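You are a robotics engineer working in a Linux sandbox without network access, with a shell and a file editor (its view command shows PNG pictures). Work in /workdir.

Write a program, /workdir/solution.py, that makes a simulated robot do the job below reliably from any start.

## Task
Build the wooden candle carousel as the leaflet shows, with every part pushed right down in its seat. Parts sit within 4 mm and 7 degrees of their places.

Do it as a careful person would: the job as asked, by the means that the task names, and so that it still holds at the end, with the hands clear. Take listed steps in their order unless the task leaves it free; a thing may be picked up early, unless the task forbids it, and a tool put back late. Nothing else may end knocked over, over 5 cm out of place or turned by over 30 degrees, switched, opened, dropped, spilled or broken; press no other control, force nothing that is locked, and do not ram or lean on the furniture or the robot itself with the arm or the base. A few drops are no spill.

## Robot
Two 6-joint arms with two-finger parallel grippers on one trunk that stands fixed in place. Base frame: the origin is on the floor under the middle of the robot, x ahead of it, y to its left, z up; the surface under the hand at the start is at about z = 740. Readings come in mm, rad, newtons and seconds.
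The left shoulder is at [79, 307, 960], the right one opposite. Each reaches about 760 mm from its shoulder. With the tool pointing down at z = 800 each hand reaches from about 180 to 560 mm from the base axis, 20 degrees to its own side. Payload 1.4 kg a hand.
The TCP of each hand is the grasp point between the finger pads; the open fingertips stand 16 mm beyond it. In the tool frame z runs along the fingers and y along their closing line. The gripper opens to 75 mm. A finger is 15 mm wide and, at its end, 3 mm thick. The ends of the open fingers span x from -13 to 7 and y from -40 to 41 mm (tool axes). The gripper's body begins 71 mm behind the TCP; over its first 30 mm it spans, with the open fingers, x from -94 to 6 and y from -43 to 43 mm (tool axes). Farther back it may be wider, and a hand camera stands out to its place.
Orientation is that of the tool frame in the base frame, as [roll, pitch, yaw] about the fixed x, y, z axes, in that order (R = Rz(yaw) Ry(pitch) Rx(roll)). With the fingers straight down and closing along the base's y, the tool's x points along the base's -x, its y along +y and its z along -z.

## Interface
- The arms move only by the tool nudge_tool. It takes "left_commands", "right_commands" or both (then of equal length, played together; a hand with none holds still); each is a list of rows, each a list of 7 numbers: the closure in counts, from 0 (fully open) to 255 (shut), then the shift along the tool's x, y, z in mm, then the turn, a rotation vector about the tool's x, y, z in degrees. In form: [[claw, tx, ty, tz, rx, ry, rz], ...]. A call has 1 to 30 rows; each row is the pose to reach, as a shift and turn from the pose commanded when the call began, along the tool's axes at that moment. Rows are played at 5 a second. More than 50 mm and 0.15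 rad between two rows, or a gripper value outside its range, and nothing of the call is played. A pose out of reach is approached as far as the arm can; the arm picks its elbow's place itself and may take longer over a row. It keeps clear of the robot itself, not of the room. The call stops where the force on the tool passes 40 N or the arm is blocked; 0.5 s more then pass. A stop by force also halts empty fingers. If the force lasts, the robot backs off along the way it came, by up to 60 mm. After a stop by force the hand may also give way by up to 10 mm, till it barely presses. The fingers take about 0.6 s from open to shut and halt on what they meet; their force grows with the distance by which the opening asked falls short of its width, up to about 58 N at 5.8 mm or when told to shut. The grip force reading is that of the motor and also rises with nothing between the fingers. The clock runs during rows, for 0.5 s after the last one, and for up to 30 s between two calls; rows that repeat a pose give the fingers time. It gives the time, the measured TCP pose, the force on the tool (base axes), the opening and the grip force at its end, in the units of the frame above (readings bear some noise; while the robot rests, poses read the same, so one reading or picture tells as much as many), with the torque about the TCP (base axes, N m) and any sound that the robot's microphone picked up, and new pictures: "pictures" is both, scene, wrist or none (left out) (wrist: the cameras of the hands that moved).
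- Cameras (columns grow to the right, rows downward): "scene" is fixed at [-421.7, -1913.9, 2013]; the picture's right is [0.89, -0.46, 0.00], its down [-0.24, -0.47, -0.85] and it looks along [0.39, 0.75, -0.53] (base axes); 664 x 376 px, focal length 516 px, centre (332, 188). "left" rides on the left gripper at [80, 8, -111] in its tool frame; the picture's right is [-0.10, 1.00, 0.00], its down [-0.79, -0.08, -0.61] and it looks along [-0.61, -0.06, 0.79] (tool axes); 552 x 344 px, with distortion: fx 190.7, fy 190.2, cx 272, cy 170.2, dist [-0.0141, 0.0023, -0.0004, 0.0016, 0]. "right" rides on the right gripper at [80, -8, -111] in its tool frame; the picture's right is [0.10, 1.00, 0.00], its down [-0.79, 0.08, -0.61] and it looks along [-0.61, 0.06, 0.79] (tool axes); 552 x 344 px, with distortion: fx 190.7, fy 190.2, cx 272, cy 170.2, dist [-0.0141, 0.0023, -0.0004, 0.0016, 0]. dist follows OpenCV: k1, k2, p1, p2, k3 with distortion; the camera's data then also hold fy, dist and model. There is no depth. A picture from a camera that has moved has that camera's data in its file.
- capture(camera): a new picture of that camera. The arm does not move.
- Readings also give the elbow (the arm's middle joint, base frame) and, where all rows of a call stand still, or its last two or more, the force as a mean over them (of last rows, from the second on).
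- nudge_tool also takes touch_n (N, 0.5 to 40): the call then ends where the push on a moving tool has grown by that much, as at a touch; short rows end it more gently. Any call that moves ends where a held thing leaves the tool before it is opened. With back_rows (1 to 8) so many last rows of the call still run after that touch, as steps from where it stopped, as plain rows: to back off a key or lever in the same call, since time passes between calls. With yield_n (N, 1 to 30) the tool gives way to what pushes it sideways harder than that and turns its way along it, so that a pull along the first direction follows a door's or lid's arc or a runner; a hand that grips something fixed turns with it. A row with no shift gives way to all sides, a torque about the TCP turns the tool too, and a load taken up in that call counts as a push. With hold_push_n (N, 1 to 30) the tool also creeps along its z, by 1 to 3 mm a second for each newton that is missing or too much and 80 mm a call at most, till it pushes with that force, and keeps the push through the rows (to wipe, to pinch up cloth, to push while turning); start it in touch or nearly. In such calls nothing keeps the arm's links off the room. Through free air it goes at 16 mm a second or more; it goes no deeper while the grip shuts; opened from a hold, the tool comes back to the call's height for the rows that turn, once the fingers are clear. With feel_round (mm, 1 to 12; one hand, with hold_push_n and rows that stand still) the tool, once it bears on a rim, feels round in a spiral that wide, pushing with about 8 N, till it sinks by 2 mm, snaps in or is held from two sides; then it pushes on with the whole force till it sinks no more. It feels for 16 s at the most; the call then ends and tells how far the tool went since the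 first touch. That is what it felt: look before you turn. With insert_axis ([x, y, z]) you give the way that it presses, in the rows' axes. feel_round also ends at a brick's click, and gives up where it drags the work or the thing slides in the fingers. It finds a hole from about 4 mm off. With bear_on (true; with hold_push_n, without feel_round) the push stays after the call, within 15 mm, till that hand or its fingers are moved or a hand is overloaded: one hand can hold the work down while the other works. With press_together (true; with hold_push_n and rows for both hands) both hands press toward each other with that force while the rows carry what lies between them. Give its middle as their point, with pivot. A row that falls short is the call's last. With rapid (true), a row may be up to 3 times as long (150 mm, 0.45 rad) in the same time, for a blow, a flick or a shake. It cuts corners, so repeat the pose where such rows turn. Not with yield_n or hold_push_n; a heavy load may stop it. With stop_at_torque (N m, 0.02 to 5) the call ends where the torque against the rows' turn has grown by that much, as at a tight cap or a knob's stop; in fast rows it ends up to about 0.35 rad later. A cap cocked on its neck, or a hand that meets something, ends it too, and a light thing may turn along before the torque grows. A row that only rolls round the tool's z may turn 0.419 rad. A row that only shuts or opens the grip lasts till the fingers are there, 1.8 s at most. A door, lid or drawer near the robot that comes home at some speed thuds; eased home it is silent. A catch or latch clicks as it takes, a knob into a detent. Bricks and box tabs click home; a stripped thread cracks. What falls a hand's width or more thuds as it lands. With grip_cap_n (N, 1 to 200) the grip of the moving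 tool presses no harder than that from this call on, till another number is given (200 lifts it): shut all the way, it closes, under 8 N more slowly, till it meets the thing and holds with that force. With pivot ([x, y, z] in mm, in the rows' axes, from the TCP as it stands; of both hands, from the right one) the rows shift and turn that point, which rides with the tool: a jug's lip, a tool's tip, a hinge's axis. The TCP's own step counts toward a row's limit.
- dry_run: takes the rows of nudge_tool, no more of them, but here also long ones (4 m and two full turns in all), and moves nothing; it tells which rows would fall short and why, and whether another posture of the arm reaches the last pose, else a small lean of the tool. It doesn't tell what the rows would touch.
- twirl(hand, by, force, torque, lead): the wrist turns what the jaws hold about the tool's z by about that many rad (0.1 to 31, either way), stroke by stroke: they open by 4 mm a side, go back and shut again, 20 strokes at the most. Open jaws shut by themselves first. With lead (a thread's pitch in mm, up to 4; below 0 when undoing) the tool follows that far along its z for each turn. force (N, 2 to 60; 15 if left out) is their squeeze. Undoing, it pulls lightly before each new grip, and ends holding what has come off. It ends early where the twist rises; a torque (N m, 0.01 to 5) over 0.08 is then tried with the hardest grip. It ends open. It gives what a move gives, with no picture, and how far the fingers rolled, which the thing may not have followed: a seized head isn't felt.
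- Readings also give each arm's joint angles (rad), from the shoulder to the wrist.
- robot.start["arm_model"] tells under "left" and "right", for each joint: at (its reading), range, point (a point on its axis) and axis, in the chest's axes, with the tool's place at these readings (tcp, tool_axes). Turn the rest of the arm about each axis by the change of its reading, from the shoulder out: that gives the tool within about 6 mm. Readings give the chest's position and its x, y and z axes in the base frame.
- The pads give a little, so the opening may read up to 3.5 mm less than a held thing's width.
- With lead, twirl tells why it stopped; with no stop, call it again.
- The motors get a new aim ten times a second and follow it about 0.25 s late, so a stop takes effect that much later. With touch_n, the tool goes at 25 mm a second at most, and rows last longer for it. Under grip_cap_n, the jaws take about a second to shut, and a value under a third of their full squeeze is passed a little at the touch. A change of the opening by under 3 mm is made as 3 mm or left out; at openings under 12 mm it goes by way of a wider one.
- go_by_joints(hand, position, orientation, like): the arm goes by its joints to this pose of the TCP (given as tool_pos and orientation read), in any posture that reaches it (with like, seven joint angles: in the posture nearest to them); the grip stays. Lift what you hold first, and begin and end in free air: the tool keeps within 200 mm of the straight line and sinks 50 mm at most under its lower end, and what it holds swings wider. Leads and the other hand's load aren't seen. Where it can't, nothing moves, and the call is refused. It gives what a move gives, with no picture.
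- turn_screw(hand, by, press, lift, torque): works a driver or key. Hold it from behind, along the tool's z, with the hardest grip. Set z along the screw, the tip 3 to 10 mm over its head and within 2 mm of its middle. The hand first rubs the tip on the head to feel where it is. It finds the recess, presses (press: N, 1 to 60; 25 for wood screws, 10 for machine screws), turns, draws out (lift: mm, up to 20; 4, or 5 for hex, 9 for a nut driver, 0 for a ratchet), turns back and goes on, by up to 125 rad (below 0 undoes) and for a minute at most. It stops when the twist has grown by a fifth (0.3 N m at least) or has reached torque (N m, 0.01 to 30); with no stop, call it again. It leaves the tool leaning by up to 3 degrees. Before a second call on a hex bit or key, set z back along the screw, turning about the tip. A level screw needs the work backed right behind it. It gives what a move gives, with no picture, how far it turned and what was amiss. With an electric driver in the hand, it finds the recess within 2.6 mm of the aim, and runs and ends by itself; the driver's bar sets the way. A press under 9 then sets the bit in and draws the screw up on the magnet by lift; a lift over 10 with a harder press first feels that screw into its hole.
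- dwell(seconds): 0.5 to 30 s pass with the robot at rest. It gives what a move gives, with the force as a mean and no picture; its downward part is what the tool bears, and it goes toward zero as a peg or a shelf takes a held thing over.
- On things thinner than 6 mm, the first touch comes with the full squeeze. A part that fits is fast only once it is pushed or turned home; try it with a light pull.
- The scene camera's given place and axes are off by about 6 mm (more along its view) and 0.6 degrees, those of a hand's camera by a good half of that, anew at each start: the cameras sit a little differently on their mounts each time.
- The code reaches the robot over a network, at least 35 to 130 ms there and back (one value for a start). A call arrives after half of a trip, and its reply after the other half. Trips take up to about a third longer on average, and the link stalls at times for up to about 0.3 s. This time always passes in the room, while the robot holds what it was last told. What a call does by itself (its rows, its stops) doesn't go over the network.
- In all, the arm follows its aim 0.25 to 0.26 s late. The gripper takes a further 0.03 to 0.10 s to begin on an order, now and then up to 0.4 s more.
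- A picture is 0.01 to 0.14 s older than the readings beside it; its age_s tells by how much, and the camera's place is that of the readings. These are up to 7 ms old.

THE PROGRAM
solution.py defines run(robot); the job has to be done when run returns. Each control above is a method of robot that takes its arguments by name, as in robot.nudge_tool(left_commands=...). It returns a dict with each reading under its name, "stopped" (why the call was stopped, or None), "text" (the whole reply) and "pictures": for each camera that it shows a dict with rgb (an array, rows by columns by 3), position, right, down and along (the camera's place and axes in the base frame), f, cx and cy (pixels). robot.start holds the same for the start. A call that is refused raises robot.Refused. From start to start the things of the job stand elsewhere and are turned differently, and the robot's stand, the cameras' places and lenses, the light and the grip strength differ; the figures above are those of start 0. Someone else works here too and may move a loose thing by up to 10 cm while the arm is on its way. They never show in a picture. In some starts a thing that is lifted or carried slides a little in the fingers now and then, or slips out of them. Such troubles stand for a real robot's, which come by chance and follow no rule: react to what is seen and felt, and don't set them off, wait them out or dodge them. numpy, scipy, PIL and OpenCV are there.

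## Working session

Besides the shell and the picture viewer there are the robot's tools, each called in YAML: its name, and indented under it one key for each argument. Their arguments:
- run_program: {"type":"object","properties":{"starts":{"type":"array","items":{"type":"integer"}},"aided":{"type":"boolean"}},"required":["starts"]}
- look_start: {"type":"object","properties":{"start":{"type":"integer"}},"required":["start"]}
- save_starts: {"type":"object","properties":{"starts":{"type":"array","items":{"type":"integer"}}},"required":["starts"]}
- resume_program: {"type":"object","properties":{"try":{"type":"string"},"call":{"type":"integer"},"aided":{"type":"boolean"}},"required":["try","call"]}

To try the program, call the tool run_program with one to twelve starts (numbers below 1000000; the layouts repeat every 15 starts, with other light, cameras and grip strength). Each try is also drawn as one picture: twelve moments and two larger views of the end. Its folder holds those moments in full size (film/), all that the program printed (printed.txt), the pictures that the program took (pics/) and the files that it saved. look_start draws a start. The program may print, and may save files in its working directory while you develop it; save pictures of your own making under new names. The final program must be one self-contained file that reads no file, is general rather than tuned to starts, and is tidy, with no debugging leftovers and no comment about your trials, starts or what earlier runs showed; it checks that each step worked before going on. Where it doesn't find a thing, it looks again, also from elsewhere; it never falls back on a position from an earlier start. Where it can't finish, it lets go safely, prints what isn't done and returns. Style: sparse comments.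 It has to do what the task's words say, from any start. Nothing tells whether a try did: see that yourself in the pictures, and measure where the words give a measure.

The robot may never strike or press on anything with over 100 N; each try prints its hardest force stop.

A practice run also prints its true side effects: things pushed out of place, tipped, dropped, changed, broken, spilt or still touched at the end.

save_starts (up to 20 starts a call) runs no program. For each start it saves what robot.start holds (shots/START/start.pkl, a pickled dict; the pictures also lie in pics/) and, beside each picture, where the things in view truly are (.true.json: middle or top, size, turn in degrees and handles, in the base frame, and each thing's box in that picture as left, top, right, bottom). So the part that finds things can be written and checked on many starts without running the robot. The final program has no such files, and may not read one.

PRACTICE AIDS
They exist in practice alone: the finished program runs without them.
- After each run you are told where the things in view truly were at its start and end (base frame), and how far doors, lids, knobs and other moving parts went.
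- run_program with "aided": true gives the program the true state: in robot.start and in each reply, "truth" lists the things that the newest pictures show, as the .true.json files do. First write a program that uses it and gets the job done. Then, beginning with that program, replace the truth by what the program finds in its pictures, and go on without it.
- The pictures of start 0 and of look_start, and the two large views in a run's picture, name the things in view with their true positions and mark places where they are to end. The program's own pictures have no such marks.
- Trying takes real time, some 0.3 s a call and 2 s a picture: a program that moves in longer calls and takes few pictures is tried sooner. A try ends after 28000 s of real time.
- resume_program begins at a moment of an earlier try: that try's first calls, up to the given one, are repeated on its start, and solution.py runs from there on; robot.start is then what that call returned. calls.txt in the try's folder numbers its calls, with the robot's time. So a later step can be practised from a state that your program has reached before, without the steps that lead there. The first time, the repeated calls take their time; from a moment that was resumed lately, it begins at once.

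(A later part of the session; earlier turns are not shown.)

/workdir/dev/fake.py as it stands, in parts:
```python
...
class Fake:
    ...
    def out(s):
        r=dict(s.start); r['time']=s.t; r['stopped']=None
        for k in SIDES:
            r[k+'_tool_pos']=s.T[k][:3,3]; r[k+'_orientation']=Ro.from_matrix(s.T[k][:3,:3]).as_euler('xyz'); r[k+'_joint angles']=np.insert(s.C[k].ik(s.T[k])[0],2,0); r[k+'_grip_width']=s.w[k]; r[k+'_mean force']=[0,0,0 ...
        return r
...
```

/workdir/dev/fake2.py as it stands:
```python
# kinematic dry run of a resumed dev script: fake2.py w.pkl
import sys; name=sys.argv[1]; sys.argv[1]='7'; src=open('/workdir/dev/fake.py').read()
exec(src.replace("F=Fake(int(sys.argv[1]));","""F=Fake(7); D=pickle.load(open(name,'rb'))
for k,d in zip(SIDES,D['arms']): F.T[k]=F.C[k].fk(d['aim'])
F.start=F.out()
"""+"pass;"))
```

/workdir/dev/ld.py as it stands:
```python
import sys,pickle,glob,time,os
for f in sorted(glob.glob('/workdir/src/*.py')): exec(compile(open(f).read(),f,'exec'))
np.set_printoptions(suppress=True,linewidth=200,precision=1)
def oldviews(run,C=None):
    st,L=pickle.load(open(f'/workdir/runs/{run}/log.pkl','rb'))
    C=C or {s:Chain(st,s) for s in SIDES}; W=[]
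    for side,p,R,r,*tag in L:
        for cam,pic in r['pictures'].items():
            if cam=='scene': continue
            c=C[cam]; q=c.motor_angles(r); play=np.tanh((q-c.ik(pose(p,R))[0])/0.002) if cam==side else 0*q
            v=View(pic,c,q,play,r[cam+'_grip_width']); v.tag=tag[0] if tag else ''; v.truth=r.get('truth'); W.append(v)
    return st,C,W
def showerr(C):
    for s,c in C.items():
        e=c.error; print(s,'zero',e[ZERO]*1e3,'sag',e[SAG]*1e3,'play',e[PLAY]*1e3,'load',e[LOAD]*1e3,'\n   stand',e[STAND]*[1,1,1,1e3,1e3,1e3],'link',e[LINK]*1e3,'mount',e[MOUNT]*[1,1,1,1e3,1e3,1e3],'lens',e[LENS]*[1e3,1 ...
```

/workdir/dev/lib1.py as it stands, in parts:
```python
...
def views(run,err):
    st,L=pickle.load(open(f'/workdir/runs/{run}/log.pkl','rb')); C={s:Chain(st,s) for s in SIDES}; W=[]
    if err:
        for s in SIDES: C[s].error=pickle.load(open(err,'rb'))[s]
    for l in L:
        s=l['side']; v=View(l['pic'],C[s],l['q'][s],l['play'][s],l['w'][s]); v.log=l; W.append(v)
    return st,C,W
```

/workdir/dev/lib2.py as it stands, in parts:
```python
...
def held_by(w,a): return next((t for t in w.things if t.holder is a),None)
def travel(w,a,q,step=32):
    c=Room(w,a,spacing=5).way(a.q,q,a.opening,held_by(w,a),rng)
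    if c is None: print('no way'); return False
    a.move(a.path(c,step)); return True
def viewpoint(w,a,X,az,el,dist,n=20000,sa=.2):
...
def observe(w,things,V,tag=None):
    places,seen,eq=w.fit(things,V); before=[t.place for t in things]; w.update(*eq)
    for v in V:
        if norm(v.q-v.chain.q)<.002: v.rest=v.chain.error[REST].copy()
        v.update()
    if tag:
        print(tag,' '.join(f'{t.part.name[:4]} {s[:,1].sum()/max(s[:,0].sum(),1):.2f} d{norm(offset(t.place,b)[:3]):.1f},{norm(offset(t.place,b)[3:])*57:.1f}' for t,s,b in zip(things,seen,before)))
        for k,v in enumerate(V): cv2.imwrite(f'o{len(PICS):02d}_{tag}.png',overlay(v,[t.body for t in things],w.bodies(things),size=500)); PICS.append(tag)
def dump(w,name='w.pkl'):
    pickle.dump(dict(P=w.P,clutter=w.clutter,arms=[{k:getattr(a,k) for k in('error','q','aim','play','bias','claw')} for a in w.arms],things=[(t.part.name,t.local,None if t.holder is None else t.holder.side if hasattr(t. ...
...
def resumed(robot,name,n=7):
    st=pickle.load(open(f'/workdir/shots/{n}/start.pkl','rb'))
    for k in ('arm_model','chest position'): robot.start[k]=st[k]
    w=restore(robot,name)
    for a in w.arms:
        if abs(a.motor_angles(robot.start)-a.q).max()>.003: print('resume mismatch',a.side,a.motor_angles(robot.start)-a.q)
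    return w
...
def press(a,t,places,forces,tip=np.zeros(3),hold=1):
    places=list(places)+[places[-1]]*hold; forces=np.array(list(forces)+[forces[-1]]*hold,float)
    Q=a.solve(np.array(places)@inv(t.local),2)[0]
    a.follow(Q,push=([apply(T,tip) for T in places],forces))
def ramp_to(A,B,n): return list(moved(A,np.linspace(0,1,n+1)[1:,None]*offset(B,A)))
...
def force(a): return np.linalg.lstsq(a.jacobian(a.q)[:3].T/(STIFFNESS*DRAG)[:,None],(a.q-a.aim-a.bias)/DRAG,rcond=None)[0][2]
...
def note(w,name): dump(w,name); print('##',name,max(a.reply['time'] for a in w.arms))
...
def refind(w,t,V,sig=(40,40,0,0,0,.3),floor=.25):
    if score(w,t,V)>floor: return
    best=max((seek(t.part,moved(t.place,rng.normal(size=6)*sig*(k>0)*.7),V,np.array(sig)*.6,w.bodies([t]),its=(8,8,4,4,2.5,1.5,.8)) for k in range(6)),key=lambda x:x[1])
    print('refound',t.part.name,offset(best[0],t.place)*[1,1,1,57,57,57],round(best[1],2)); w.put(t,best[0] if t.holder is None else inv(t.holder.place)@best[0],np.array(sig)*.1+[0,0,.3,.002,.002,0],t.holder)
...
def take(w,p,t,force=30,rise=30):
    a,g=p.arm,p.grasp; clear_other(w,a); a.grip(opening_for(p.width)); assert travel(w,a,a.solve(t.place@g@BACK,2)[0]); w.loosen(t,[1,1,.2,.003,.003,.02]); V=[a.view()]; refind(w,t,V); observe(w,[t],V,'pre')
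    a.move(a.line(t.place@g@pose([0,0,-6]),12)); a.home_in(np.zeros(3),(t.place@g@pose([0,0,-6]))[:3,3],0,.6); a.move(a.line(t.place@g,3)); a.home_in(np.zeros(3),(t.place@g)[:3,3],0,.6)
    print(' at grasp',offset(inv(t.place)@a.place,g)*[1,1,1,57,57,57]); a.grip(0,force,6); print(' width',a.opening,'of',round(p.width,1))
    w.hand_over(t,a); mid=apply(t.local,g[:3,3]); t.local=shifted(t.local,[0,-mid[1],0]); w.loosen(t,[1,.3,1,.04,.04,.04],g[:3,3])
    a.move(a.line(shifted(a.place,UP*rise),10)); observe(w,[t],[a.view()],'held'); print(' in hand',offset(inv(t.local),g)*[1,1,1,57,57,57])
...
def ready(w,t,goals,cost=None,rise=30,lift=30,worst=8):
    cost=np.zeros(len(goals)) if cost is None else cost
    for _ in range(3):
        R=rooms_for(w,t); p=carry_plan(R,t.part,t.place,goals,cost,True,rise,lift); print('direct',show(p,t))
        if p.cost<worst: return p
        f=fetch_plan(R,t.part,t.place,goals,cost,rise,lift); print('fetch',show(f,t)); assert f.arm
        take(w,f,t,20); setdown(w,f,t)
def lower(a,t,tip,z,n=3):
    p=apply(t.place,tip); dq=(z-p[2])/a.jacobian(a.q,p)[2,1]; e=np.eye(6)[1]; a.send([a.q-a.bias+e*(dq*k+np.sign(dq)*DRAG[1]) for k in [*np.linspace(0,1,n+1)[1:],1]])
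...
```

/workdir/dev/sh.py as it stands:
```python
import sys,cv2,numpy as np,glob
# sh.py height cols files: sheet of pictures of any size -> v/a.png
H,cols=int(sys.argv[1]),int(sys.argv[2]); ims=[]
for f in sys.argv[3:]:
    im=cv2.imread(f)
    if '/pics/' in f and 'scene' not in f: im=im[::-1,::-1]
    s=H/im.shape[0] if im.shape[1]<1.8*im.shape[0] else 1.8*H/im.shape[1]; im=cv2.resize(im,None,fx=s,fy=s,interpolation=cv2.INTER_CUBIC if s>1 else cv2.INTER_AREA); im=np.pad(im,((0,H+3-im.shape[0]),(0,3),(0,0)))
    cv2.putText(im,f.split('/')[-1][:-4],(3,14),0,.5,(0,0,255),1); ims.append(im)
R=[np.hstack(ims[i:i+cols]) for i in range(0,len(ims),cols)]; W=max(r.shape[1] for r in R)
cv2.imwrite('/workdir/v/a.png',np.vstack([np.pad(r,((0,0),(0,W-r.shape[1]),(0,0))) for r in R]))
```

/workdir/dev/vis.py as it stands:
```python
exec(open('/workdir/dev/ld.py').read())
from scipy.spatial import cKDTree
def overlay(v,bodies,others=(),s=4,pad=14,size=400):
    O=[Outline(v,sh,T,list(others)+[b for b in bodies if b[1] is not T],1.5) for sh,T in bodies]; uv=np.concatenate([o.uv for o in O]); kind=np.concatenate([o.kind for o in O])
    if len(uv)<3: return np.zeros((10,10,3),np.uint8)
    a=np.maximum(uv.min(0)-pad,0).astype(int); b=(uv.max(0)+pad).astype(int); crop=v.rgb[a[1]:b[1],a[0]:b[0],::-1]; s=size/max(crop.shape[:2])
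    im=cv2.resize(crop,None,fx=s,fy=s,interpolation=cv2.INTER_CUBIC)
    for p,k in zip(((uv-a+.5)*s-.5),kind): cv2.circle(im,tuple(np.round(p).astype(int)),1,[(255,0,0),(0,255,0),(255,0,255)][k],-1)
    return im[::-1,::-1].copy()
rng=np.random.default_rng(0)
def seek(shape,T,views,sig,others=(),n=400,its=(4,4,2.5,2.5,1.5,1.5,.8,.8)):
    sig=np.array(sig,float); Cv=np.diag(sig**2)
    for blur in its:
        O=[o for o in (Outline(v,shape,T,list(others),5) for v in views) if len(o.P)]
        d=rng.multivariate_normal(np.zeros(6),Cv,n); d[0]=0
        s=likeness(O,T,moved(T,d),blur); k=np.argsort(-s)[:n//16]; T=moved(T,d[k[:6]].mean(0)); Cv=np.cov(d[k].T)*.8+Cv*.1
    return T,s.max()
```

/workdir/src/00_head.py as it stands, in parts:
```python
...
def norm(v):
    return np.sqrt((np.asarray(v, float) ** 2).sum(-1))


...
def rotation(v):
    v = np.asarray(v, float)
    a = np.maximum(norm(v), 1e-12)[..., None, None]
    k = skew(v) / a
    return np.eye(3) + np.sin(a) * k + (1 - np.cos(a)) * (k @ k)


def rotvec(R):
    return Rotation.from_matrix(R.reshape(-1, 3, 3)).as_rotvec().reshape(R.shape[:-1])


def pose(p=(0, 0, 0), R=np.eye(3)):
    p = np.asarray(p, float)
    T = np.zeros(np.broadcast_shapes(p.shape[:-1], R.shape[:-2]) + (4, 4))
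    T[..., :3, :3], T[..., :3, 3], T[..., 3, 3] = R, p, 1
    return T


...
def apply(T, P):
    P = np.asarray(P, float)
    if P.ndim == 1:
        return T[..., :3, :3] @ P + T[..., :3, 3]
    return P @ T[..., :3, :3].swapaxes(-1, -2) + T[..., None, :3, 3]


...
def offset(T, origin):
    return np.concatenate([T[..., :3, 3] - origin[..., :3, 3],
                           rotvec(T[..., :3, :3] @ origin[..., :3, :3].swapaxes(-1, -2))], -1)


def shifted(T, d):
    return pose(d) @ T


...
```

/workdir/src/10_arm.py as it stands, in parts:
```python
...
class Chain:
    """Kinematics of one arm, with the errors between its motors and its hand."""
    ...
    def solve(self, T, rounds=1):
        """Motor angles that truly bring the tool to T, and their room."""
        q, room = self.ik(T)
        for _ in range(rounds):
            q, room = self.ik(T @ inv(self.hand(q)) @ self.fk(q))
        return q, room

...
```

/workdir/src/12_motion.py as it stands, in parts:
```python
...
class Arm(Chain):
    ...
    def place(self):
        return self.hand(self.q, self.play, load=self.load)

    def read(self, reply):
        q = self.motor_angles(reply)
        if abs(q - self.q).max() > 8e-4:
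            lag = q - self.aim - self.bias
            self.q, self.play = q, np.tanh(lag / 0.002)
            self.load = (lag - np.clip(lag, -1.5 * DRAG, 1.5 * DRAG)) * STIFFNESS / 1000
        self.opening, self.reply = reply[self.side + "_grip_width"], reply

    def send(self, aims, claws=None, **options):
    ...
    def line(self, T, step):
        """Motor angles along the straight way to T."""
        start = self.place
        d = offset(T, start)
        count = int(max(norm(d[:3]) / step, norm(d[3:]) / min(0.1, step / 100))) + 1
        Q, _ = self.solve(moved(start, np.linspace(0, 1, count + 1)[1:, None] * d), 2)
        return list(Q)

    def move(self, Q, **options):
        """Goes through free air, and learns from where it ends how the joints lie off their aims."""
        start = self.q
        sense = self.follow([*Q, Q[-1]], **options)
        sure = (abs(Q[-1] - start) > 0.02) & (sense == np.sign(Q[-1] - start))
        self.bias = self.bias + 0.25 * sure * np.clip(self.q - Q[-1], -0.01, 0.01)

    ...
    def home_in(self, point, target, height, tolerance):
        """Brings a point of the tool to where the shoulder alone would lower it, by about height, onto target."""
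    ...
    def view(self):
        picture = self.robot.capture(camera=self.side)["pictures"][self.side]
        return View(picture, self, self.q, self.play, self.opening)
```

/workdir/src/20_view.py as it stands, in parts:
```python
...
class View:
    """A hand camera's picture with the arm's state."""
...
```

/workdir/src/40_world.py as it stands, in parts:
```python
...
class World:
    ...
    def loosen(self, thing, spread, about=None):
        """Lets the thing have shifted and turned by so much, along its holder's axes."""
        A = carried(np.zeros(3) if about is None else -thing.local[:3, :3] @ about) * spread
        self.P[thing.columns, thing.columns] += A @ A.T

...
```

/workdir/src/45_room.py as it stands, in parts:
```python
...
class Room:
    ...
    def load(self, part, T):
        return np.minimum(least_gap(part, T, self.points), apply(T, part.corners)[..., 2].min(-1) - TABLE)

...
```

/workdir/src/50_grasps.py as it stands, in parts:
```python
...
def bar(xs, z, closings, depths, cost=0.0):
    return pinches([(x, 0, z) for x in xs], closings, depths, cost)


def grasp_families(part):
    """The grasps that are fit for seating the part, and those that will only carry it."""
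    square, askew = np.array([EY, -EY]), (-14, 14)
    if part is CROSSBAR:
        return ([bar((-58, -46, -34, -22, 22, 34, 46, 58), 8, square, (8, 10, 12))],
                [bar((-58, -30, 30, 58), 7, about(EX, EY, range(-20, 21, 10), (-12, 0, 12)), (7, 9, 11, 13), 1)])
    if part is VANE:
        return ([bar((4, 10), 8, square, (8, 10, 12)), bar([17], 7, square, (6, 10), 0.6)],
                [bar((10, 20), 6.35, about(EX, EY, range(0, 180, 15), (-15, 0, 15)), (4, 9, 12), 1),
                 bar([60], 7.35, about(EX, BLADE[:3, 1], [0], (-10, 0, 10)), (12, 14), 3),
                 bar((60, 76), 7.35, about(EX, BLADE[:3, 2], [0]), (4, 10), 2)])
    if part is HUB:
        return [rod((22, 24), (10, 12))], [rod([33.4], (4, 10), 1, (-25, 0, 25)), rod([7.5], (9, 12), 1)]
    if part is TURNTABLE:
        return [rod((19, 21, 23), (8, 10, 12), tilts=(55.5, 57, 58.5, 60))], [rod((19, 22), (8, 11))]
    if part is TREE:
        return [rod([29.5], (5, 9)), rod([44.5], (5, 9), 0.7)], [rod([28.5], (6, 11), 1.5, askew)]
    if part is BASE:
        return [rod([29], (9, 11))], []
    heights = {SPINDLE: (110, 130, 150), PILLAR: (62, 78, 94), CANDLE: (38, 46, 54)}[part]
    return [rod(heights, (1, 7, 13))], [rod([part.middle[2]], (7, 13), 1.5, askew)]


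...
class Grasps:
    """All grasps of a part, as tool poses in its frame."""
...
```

View /workdir/v/a.png

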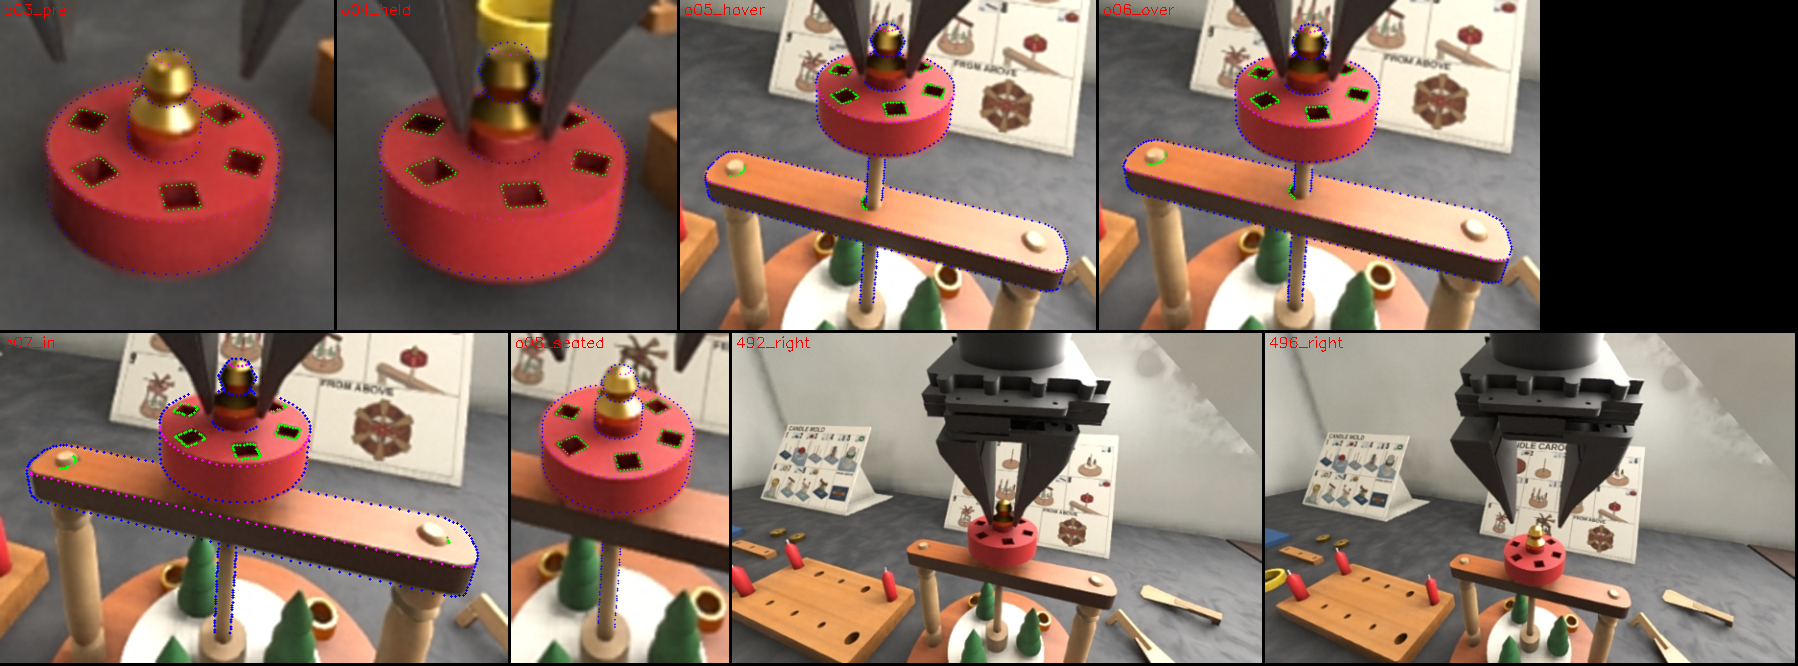

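```bash
cd /workdir && export OMP_NUM_THREADS=1 OPENBLAS_NUM_THREADS=1 && python3 - <<'E'
import re
s=open('src/50_grasps.py').read()
s=s.replace("return ([bar((4, 10), 8, square, (8, 10, 12)), bar([17], 7, square, (6, 10), 0.6)],","return ([bar((13, 17), 7.5, square, (7, 10))],")
open('src/50_grasps.py','w').write(s)
E
cat >> dev/lib2.py <<'E'
VIEWS=[]
def keep(w,things,V,tag):
    observe(w,things,V,tag)
    for v in V: VIEWS.append((tag,v.chain.side,dict(rgb=v.rgb,f=v.lens[0],fy=v.lens[1],cx=v.lens[2],cy=v.lens[3],dist=v.dist),v.q,v.play,v.opening,v.chain.error.copy(),[(t.part.name,t.place) for t in things]))
    pickle.dump(VIEWS,open('views.pkl','wb'))
def look_hub(w,a,t,hub,tag,both=False):
    w.loosen(hub,[.8,.8,0,.008,.008,.1]); V=[a.view()]; refind(w,hub,V,(2,2,.3,.01,.01,.25),.4); keep(w,[t,hub],V,tag)
    if both:
        L=inv(hub.place)@t.place; keep(w,[t,hub],V+[a.other.view()],tag+'2'); print('   2nd view',(inv(t.place)@hub.place@L)[:3,3].round(2))
def vane_try(w,a,t,hub,hole,phi,th,d,mode,both=False):
    s=np.array([np.sign(th) or 1,np.sign(phi) or 1,0]); c=-3.75*s-14*UP; R=pose(R=rotation(np.array([phi,-th,0])))
    def at(x,z,k=1,H=None):
        H=hub.place@hole if H is None else H; return H@pose((x-4)*s+z*UP)@pose(R=rotation(k*np.array([phi,-th,0])))@pose(-c)
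    say=lambda m,H: print('    ',m,((apply(inv(H)@t.place,c))*(s+UP)+[4,4,0]).round(1),(rotvec((inv(H)@t.place)[:3,:3])/DEG).round(),round(force(a),1))
    a.move(a.line(at(d,5)@inv(t.local),8)); look_hub(w,a,t,hub,'v',both); T=at(d,4)
    if norm(offset(T,t.place)[3:])>.025: a.move(a.line(T@inv(t.local),5))
    H=hub.place@hole; m=a.home_in(apply(t.local,c),apply(at(d,-1),c),4,.3); 
    lower(a,t,c,apply(H,UP*-4)[2],4); say(f'in ({m:.1f})',H); z=apply(inv(H)@t.place,c)[2]
    if z>-.7: a.move(a.line(shifted(a.place,UP*6),6)); return False
    C=t.place; x=(apply(inv(H)@C,c)*s+4)[:2].mean()
    if mode=='lift':
        a.move(a.line(at(x-3,z*.55,1,H)@inv(t.local),2)); say('slid',H); lower(a,t,c,apply(H,UP*-5)[2],3); say('again',H); C=t.place; x=x-3
    if mode=='drag': x=x-4
    n=int(np.hypot(phi,th)/.06)+1; Ts=ramp_to(C,at(min(x,.25),-4,0,H),n); press(a,t,Ts,[-UP*1.5]*n,c); say('upright',H)
    z=apply(inv(H)@t.place,c)[2]
    if z>-3: press(a,t,[Ts[-1]]*2,[-UP*3]*2,c); say('pushed',H); z=apply(inv(H)@t.place,c)[2]
    return z<-3
E
cat > solution.py <<'E'
exec(open('/workdir/dev/lib2.py').read())
def run(robot):
    w=resumed(robot,'/workdir/runs/028_start7/w2.pkl'); L,R=w.arms; sp=w.all(SPINDLE)[0]; hub=w.all(HUB)[0]; V=w.all(VANE)
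    G=Grasps(VANE); tilt=np.arctan2(-G.poses[:,2,0],-G.poses[:,2,2])/DEG; G.cost[G.exact&~((G.poses[:,1,1]>0)&(tilt>25)&(tilt<40))]=np.inf
    t=V[1]; goals=hub.place@np.array(VANE_HOLES)
    p=ready(w,t,goals,lift=25); take(w,p,t,50); a=p.arm; hole=VANE_HOLES[p.index]; keep(w,[t],[a.view()],'held')
    assert travel(w,a,a.solve(shifted(p.goal,UP*45)@inv(t.local),2)[0]); look_hub(w,a,t,hub,'high')
    q=viewpoint(w,L,hub.middle+UP*15,-75,20,200)
    if q is not None: travel(w,L,q)
    look_hub(w,a,t,hub,'high',True); note(w,'w1.pkl'); out=[]
    for phi,th,d,mode in [(0,0,.25,''),(.22,-.22,.7,''),(.36,-.36,2.2,'drag'),(.36,-.36,2.2,'lift'),(.5,-.45,2.4,'')]*3:
        print('TRY',phi,th,d,mode); ok=vane_try(w,a,t,hub,hole,phi,th,d,mode,True); out.append(int(ok))
        a.send([a.q-a.bias]); z=apply(inv(hub.place@hole)@t.place,[0,0,-14])[2]; a.move(a.line(shifted(a.place,UP*(7-z)),3))
        look_hub(w,a,t,hub,'out'); hole=min(VANE_HOLES,key=lambda h:norm(offset(hub.place@h,p.goal)[3:]))
    print(np.reshape(out,(3,-1))); note(w,'w2.pkl')
E
time python3 dev/fake2.py /workdir/runs/028_start7/w2.pkl 2>&1 | cut -c1-150 | (head -24; echo ...; tail -8)
```

```text
resume mismatch left [-0. -0. -0.  0. -0. -0.]
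resume mismatch right [-0. -0. -0.  0. -0. -0.]
direct none
fetch right c3.8 w15 at [20. -2. 10.] tilt 5->5 to [240. -91. 754.]
refound vane [-20.3  33.6   0.    0.    0.   -3.4] 0.46
pre vane 0.17 d0.2,0.6
 at grasp [ 5.8  0.7 -4.8 -1.4 -0.6 -0.2]
 width 0.0 of 14.5
held vane 0.09 d0.3,0.7
 in hand [ 5.8  1.9 -3.9 -1.7 -1.2 -0.4]
 down [ 6.4  6.   5.7  1.  -1.5 -0.3]
refound vane [-29.3  -2.9  -0.   -0.7  -1.1  -4.1] 0.49
laid vane 0.21 d0.5,1.2
 lies [-29.   -2.4   0.   -0.7  -1.1  -5.3]
direct right c2.3 w9 at [ 9.  0. 13.] tilt 33->31 to [ 462. -191.  926.]
refound vane [ 40.7  56.7   0.    0.    0.  -25.7] 0.42
pre vane 0.13 d0.7,0.2
 at grasp [-2.5 -3.9  5.3  0.7  0.7  3.3]
 width 0.0 of 9.5
held vane 0.13 d1.3,2.8
 in hand [-3.1 -0.3  4.6 -2.1  0.5  3.9]
held vane 0.14 d0.1,0.3
refound hub [ 7.9 -0.2  0.4 -1.4 -0.1 -8.3] -0.04
high vane 0.14 d0.2,0.2 hub 0.06 d0.5,0.2
...
     in (2.6) [ -0.1   4.2 -13.1] [-11.   5.  -2.] 3.2
     slid [ 62.6 120.3 -72.3] [22. 21.  0.] -6.2
     again [ 61.4 120.7 -12.5] [15. 17. -0.] 2.2
     upright [ 13.7  26.6 -35.5] [ 2.  1. -0.] -4.3
refound hub [ -3.7  -8.1  -0.3  -0.9  -0.4 -26.9] 0.0
out vane 0.14 d0.1,0.0 hub 0.04 d0.1,0.1
TRY 0.5 -0.45 2.4 
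SHORT right [ -3.9  -9.2  51.5 -29.5   5.5   8.1]
real	0m29.059s
user	0m26.623s
sys	0m0.710s
```

resume_program:
  try: "028_start7"
  call: 438
  aided: true

```text
start 7: the program ran to its end; ended at 768 s after 81 calls; force stops 0; side effects: wj mill vane1 is still touched; picture: runs/029_start7/film.png
truly, at the start (base frame, mm): carousel base middle [430.0, -208.0, 758.0], turned -89.0 degrees; spindle middle [458.0, 68.0, 839.0], turned -90.0 degrees; white turntable middle [654.0, 151.0, 753.0], turned 98.0 degrees; green tree middle [354.0, 194.0, 771.0], turned 179.0 degrees; green tree middle [578.0, -67.0, 771.0], turned -8.0 degrees; green tree middle [327.0, 109.0, 771.0], turned -100.0 degrees; turned pillar middle [460.0, 120.0, 825.0], turned -90.0 degrees; turned pillar middle [460.0, 16.0, 825.0], turned -90.0 degrees; crossbar middle [635.0, -221.0, 747.0], turned -100.0 degrees; red hub middle [539.0, 188.0, 759.0], turned 141.0 degrees; vane middle [335.0, -369.0, 747.0], turned 8.0 degrees; vane middle [504.0, -386.0, 747.0], turned -141.0 degrees; vane middle [321.0, -527.0, 747.0], turned 138.0 degrees; vane middle [599.0, -469.0, 747.0], turned 59.0 degrees; vane middle [507.0, -656.0, 751.0], turned -16.0 degrees; vane middle [497.0, -554.0, 751.0], turned -81.0 degrees
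truly, at the end (base frame, mm): carousel base middle [430.0, -207.0, 758.0], turned -89.0 degrees; spindle middle [431.0, -208.0, 839.0], turned 171.0 degrees; white turntable middle [430.0, -208.0, 797.0], turned -111.0 degrees; green tree middle [435.0, -241.0, 815.0], turned -81.0 degrees; green tree middle [398.0, -196.0, 816.0], turned 146.0 degrees; turned pillar middle [429.0, -129.0, 821.0], turned -97.0 degrees; turned pillar middle [432.0, -286.0, 821.0], turned -138.0 degrees; crossbar middle [431.0, -208.0, 887.0], turned -89.0 degrees; red hub middle [431.0, -210.0, 931.0], turned 113.0 degrees; vane middle [335.0, -369.0, 747.0], turned 8.0 degrees; vane middle [491.0, -184.0, 940.0], turned 27.0 degrees; vane middle [321.0, -527.0, 747.0], turned 138.0 degrees; vane middle [599.0, -469.0, 747.0], turned 59.0 degrees; vane middle [507.0, -656.0, 751.0], turned -16.0 degrees; vane middle [497.0, -554.0, 751.0], turned -81.0 degrees; red candle middle [460.0, 172.0, 778.0], turned -90.0 degrees
resume mismatch left [ 0. -0. -0. -0.  0.  0.]
resume mismatch right [-0. -0.  0. -0. -0. -0.]
direct none
fetch right c3.8 w15 at [20. -2. 10.] tilt 5->5 to [240. -91. 754.]
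pre vane 0.82 d0.9,0.1
 at grasp [-0.3  0.2  1.4  0.3  0.   0. ]
 width 9.2 of 14.5
held vane 0.63 d3.3,8.6
 in hand [-2.1  0.4  0.5  4.2 -6.  -4.8]
 down [-1.7 -1.3  1.5 -0.4  0.3 -0.1]
laid vane 0.41 d4.0,0.8
 lies [ 4.  -0.5  0.  -0.4  0.2 -0.6]
direct right c1.4 w9 at [12.  0. 16.] tilt 34->31 to [ 462. -191.  926.]
pre vane 0.57 d0.8,0.8
 at grasp [ 0.1  0.   0.2 -0.   0.2 -0.2]
 width 8.8 of 9.5
held vane 0.66 d0.5,0.8
 in hand [ 0.2  0.2  0.1 -0.2  0.5 -0.8]
held vane 0.65 d0.1,0.2
high vane 0.50 d0.9,0.1 hub 0.75 d2.0,1.1
high vane 0.59 d0.3,0.2 hub 0.73 d0.4,0.1
high2 vane 0.55 d0.4,0.3 hub 0.54 d0.3,0.1
   2nd view [ 0.3 -0.  -0.1]
## w1.pkl 737.7
TRY 0 0 0.25 
v vane 0.57 d0.1,0.3 hub 0.69 d0.7,0.5
v2 vane 0.58 d0.1,0.2 hub 0.52 d0.2,0.1
   2nd view [ 0.2 -0.  -0.2]
     in (0.6) [-0.7  0.3 -2.5] [ 0.  1. -0.] 1.9
     upright [-1.9  0.8 -6.3] [0. 1. 0.] 1.3
out vane 0.64 d0.1,0.1 hub 0.67 d2.2,0.9
TRY 0.22 -0.22 0.7 
v vane 0.60 d0.4,0.1 hub 0.75 d0.2,0.1
v2 vane 0.53 d0.3,0.2 hub 0.57 d0.3,0.0
   2nd view [-0.   0.1  0. ]
     in (0.3) [ 0.9 -0.2 -1.9] [13. 14.  0.] 1.5
     upright [ 3.  -0.2 -7.8] [ 0.  1. -0.] 2.4
out vane 0.71 d0.4,0.1 hub 0.72 d0.8,1.9
TRY 0.36 -0.36 2.2 drag
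SHORT right [  7.8 -77.7 116.1 -87.8  18.2   4.4]
```

```bash
cd /workdir && ls runs/029_start7/o*.png | xargs -n1 basename | tr '\n' ' '; grep -n "737.7" runs/029_start7/calls.txt | head -2; python3 dev/sh.py 360 4 runs/029_start7/o0[0-6]*.png runs/029_start7/o09*.png runs/029_start7/o1[0-2]*.png runs/029_start7/o15*.png
```

```text
o00_pre.png o01_held.png o02_laid.png o03_pre.png o04_held.png o05_held.png o06_high.png o07_high.png o08_high2.png o09_high2.png o10_v.png o11_v2.png o12_v2.png o13_out.png o14_v.png o15_v2.png o16_v2.png o17_out.png 487:487 737.7 s nudge_tool
```

View /workdir/v/a.png

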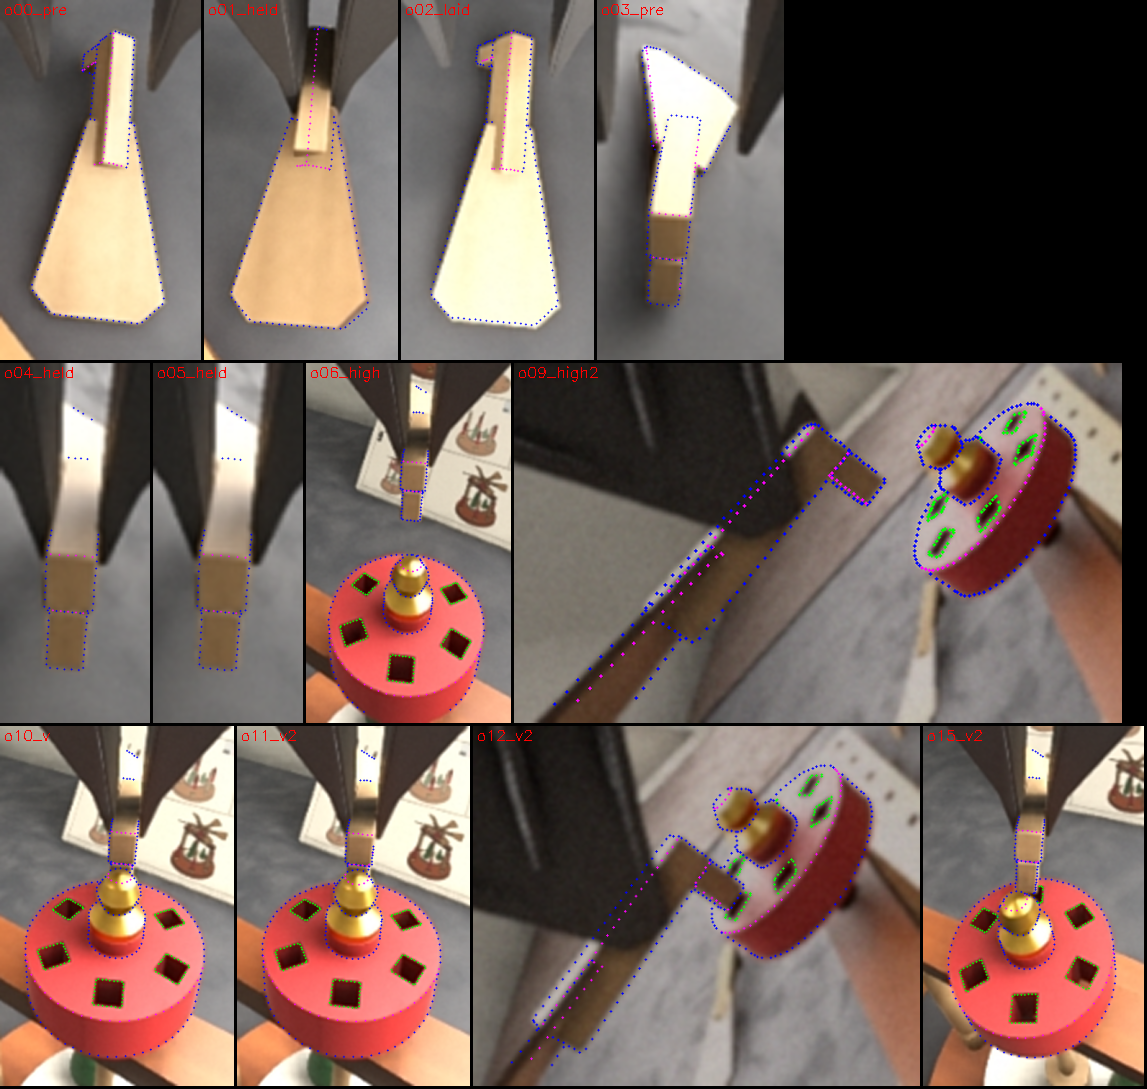

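```bash
cd /workdir && export OMP_NUM_THREADS=1 OPENBLAS_NUM_THREADS=1 && python3 - <<'E'
s=open('dev/lib2.py').read()
s=s.replace("def vane_try(w,a,t,hub,hole,phi,th,d,mode,both=False):","def vane_try(w,a,t,hub,hole,phi,th,d,mode,both=False,err=(0,0)):")
s=s.replace("m=a.home_in(apply(t.local,c),apply(at(d,-1),c),4,.3); ","m=a.home_in(apply(t.local,c),apply(at(d,-1),c)+H[:3,:2]@(s[:2]*err),4,.3); ")
s=s.replace("    observe(w,things,V,tag)\n    for v in V: VIEWS","    observe(w,things,V,tag if LOUD else None)\n    for v in V: VIEWS")
s+="LOUD=True\n"
open('dev/lib2.py','w').write(s)
E
cat > solution.py <<'E'
exec(open('/workdir/dev/lib2.py').read()); LOUD=False
def run(robot):
    w=resumed(robot,'/workdir/runs/029_start7/w1.pkl'); L,R=w.arms; hub=w.all(HUB)[0]; a=R; t=held_by(w,a); g=t.place
    hole=min(VANE_HOLES,key=lambda h:norm(offset(hub.place@h,g)[3:])); out=[]
    for phi,th,d,mode in [(0,0,.25,''),(.22,-.18,.7,'')]:
      for err in [(0,0),(.8,0),(-.8,0),(0,.8),(0,-.8),(1.6,0),(0,1.6),(0,0),(1.2,1.2),(0,0)]:
        print('T',phi,err); ok=vane_try(w,a,t,hub,hole,phi,th,d,mode,False,err); out.append(int(ok))
        a.send([a.q-a.bias]); keep(w,[t,hub],[a.view(),L.view()],'in'); z=apply(inv(hub.place@hole)@t.place,[0,0,-14]); print('     seen',z); a.move(a.line(shifted(a.place,UP*(7-z[2])),3))
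        look_hub(w,a,t,hub,'out'); hole=min(VANE_HOLES,key=lambda h:norm(offset(hub.place@h,g)[3:]))
    print(np.reshape(out,(2,-1))); note(w,'w2.pkl')
E
timeout 20 python3 dev/fake2.py /workdir/runs/029_start7/w1.pkl 2>&1 | cut -c1-150 | head -8
```

```text
resume mismatch left [ 0.  0.  0. -0. -0. -0.]
resume mismatch right [-0.  0.  0. -0. -0. -0.]
T 0 (0, 0)
refound hub [  7.    2.1  -0.2   0.2   0.5 -13.4] 0.04
     in (3.7) [ 1.3  1.  -7.1] [1. 2. 2.] 0.9
     upright [-3.2  0.5 -2.3] [-0. -0. -0.] 0.8
     pushed [ -6.3  -2.2 -14.8] [0. 2. 0.] 0.8
     seen [ -6.7  -2.1 -11.8]
```

resume_program:
  try: "029_start7"
  call: 489
  aided: true

```text
start 7: the program ran to its end; ended at 897 s after 170 calls; force stops 0; side effects: wj mill vane1 is still touched; picture: runs/030_start7/film.png
truly, at the start (base frame, mm): carousel base middle [430.0, -208.0, 758.0], turned -89.0 degrees; spindle middle [458.0, 68.0, 839.0], turned -90.0 degrees; white turntable middle [654.0, 151.0, 753.0], turned 98.0 degrees; green tree middle [354.0, 194.0, 771.0], turned 179.0 degrees; green tree middle [578.0, -67.0, 771.0], turned -8.0 degrees; green tree middle [327.0, 109.0, 771.0], turned -100.0 degrees; turned pillar middle [460.0, 120.0, 825.0], turned -90.0 degrees; turned pillar middle [460.0, 16.0, 825.0], turned -90.0 degrees; crossbar middle [635.0, -221.0, 747.0], turned -100.0 degrees; red hub middle [539.0, 188.0, 759.0], turned 141.0 degrees; vane middle [335.0, -369.0, 747.0], turned 8.0 degrees; vane middle [504.0, -386.0, 747.0], turned -141.0 degrees; vane middle [321.0, -527.0, 747.0], turned 138.0 degrees; vane middle [599.0, -469.0, 747.0], turned 59.0 degrees; vane middle [507.0, -656.0, 751.0], turned -16.0 degrees; vane middle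 [497.0, -554.0, 751.0], turned -81.0 degrees
truly, at the end (base frame, mm): carousel base middle [430.0, -207.0, 758.0], turned -89.0 degrees; spindle middle [430.0, -208.0, 839.0], turned 166.0 degrees; white turntable middle [430.0, -208.0, 797.0], turned -116.0 degrees; green tree middle [432.0, -242.0, 815.0], turned -86.0 degrees; green tree middle [458.0, -189.0, 816.0], turned -172.0 degrees; green tree middle [399.0, -193.0, 816.0], turned 141.0 degrees; turned pillar middle [429.0, -129.0, 821.0], turned -97.0 degrees; turned pillar middle [432.0, -286.0, 821.0], turned -137.0 degrees; crossbar middle [431.0, -208.0, 887.0], turned -89.0 degrees; red hub middle [444.0, -212.0, 945.0], turned 100.0 degrees; vane middle [335.0, -369.0, 747.0], turned 8.0 degrees; vane middle [479.0, -160.0, 947.0], turned 54.0 degrees; vane middle [321.0, -527.0, 747.0], turned 138.0 degrees; vane middle [599.0, -469.0, 747.0], turned 59.0 degrees; vane middle [507.0, -656.0, 751.0], turned -16.0 degrees; vane middle [497.0, -554.0, 751.0], turned -81.0 degrees
T 0 (0, 0)
     in (0.3) [ 0.1  0.  -3.2] [-0.  1. -0.] 1.8
     upright [-1.6  0.6 -7.1] [-0.  1.  0.] 1.1
     seen [-0.6 -0.2 -7. ]
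T 0 (0.8, 0)
     in (0.2) [ 0.8  0.5 -2.7] [-0.  1. -0.] 1.5
     upright [ -3.5   1.9 -11.5] [0. 1. 0.] -1.0
     seen [ -2.8   0.5 -11.8]
refound hub [ 4.1  3.1 -0.6  0.3 -0.9 -4.9] 0.38
T 0 (-0.8, 0)
refound hub [ 6.8  2.2  0.7 -0.9 -1.1 -7.9] 0.41
     in (0.1) [ 0.6 -0.  -2.1] [-0.  1. -0.] 1.9
     upright [ 3.4  0.1 -2.8] [-0. -0. -0.] 2.8
     pushed [ 2.6 -0.  -3.1] [-0. -1.  0.] 2.3
     seen [ 4.5  1.2 -2.6]
refound hub [ -8.1  -3.6  -0.5   0.5   1.9 -16.5] 0.48
T 0 (0, 0.8)
refound hub [-0.2 -0.2 -0.3  0.5  0.1 20.7] 0.74
     in (0.6) [ 0.8  1.9 -1.2] [1. 0. 0.] 2.2
     upright [ 3.6  0.9 -1.7] [ 0. -1.  0.] 2.4
     pushed [ 3.2 -0.7 -1.9] [ 0. -1. -0.] 4.7
     seen [ 2.5  1.5 -2.1]
T 0 (0, -0.8)
     in (0.1) [ 0.4 -0.1 -2.6] [0. 1. 0.] 1.7
     upright [ -3.9  -0.8 -11.1] [ 0.  1. -0.] -0.2
     seen [ -2.1  -0.1 -10.4]
refound hub [ 4.7  2.2  0.  -0.4  1.5  4. ] 0.42
T 0 (1.6, 0)
refound hub [-3.9 -2.4 -0.   0.9 -1.1  0.4] 0.82
     in (0.2) [ 1.7 -0.6 -3.6] [-0.  1. -0.] 1.7
     upright [ -3.4   0.5 -10.2] [ 0.  1. -0.] 0.1
     seen [ -2.3   0.5 -10.2]
refound hub [ 4.5  2.3 -0.1 -0.4  1.2 -5.3] 0.41
T 0 (0, 1.6)
     in (0.3) [-0.   0.8 -2.6] [ 0.  1. -0.] 1.7
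     upright [-4.   0.4 -9.8] [ 0.  1. -0.] 0.4
     seen [-3.   0.1 -9.3]
refound hub [ 2.4  2.5 -0.1 -1.   1.6 10.8] 0.44
T 0 (0, 0)
refound hub [ 3.5  0.7  1.7 -0.5 -0.  -0.7] 0.5
     in (0.4) [-0.3 -0.1 -1.2] [ 1. -0.  1.] 2.2
     upright [ 1.6 -1.5 -3. ] [-0. -0. -0.] 3.7
     seen [ 1.3 -2.8 -1.5]
refound hub [-4.3 -2.4 -0.8 -0.1  0.1 -1.4] 0.85
T 0 (1.2, 1.2)
     in (0.1) [ 2.5  2.2 -1.4] [1. 1. 0.] 2.5
     upright [ 2.2 -0.2 -1.1] [ 0. -1.  0.] 2.9
     pushed [ 1.7 -0.7 -2. ] [-0. -0. -0.] 6.4
     seen [ 1.2  1.7 -0.6]
T 0 (0, 0)
     in (1.0) [-0.2 -1.4 -2.8] [ 0.  1. -0.] 1.6
     upright [ -4.1  -1.  -10.6] [ 0.  1. -0.] 0.6
     seen [ -3.3  -0.7 -10.6]
refound hub [ 3.7  0.4  1.4 -0.2  0.1 -2.2] 0.42
T 0.22 (0, 0)
refound hub [ 5.1  0.8  0.4 -0.  -0.5  3.3] 0.46
     in (1.1) [ 0.2  1.5 -2.2] [13. 11. -1.] 2.2
     upright [ 0.  -0.6 -4. ] [ 0. -0.  0.] 2.7
     seen [ 1.  -0.4 -3.3]
refound hub [ -2.7  -0.6   0.3  -0.7   1.  -22.7] 0.18
T 0.22 (0.8, 0)
SHORT right [ -2.8 -42.2  62.3 -48.2   3.3  20.2]
```

```bash
cd /workdir && export OMP_NUM_THREADS=1 && python3 - <<'E'
exec(open('/workdir/dev/vis.py').read())
st=pickle.load(open('shots/7/start.pkl','rb')); V=pickle.load(open('runs/030_start7/views.pkl','rb')); P={'vane':VANE,'hub':HUB}
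os.makedirs('/tmp/o',exist_ok=True); os.system('rm -f /tmp/o/*')
for i,(tag,side,pic,q,play,op,err,th) in enumerate(V):
    c=Chain(st,side); c.error=err; v=View(pic,c,q,play,op)
    if side=='left': 
        im=overlay(v,[(P[n],T) for n,T in th],size=500); cv2.imwrite(f'/tmp/o/{i:02d}{tag}.png',im)
print(len(V))
E
python3 dev/sh.py 300 4 /tmp/o/*.png
```

```text
44
```

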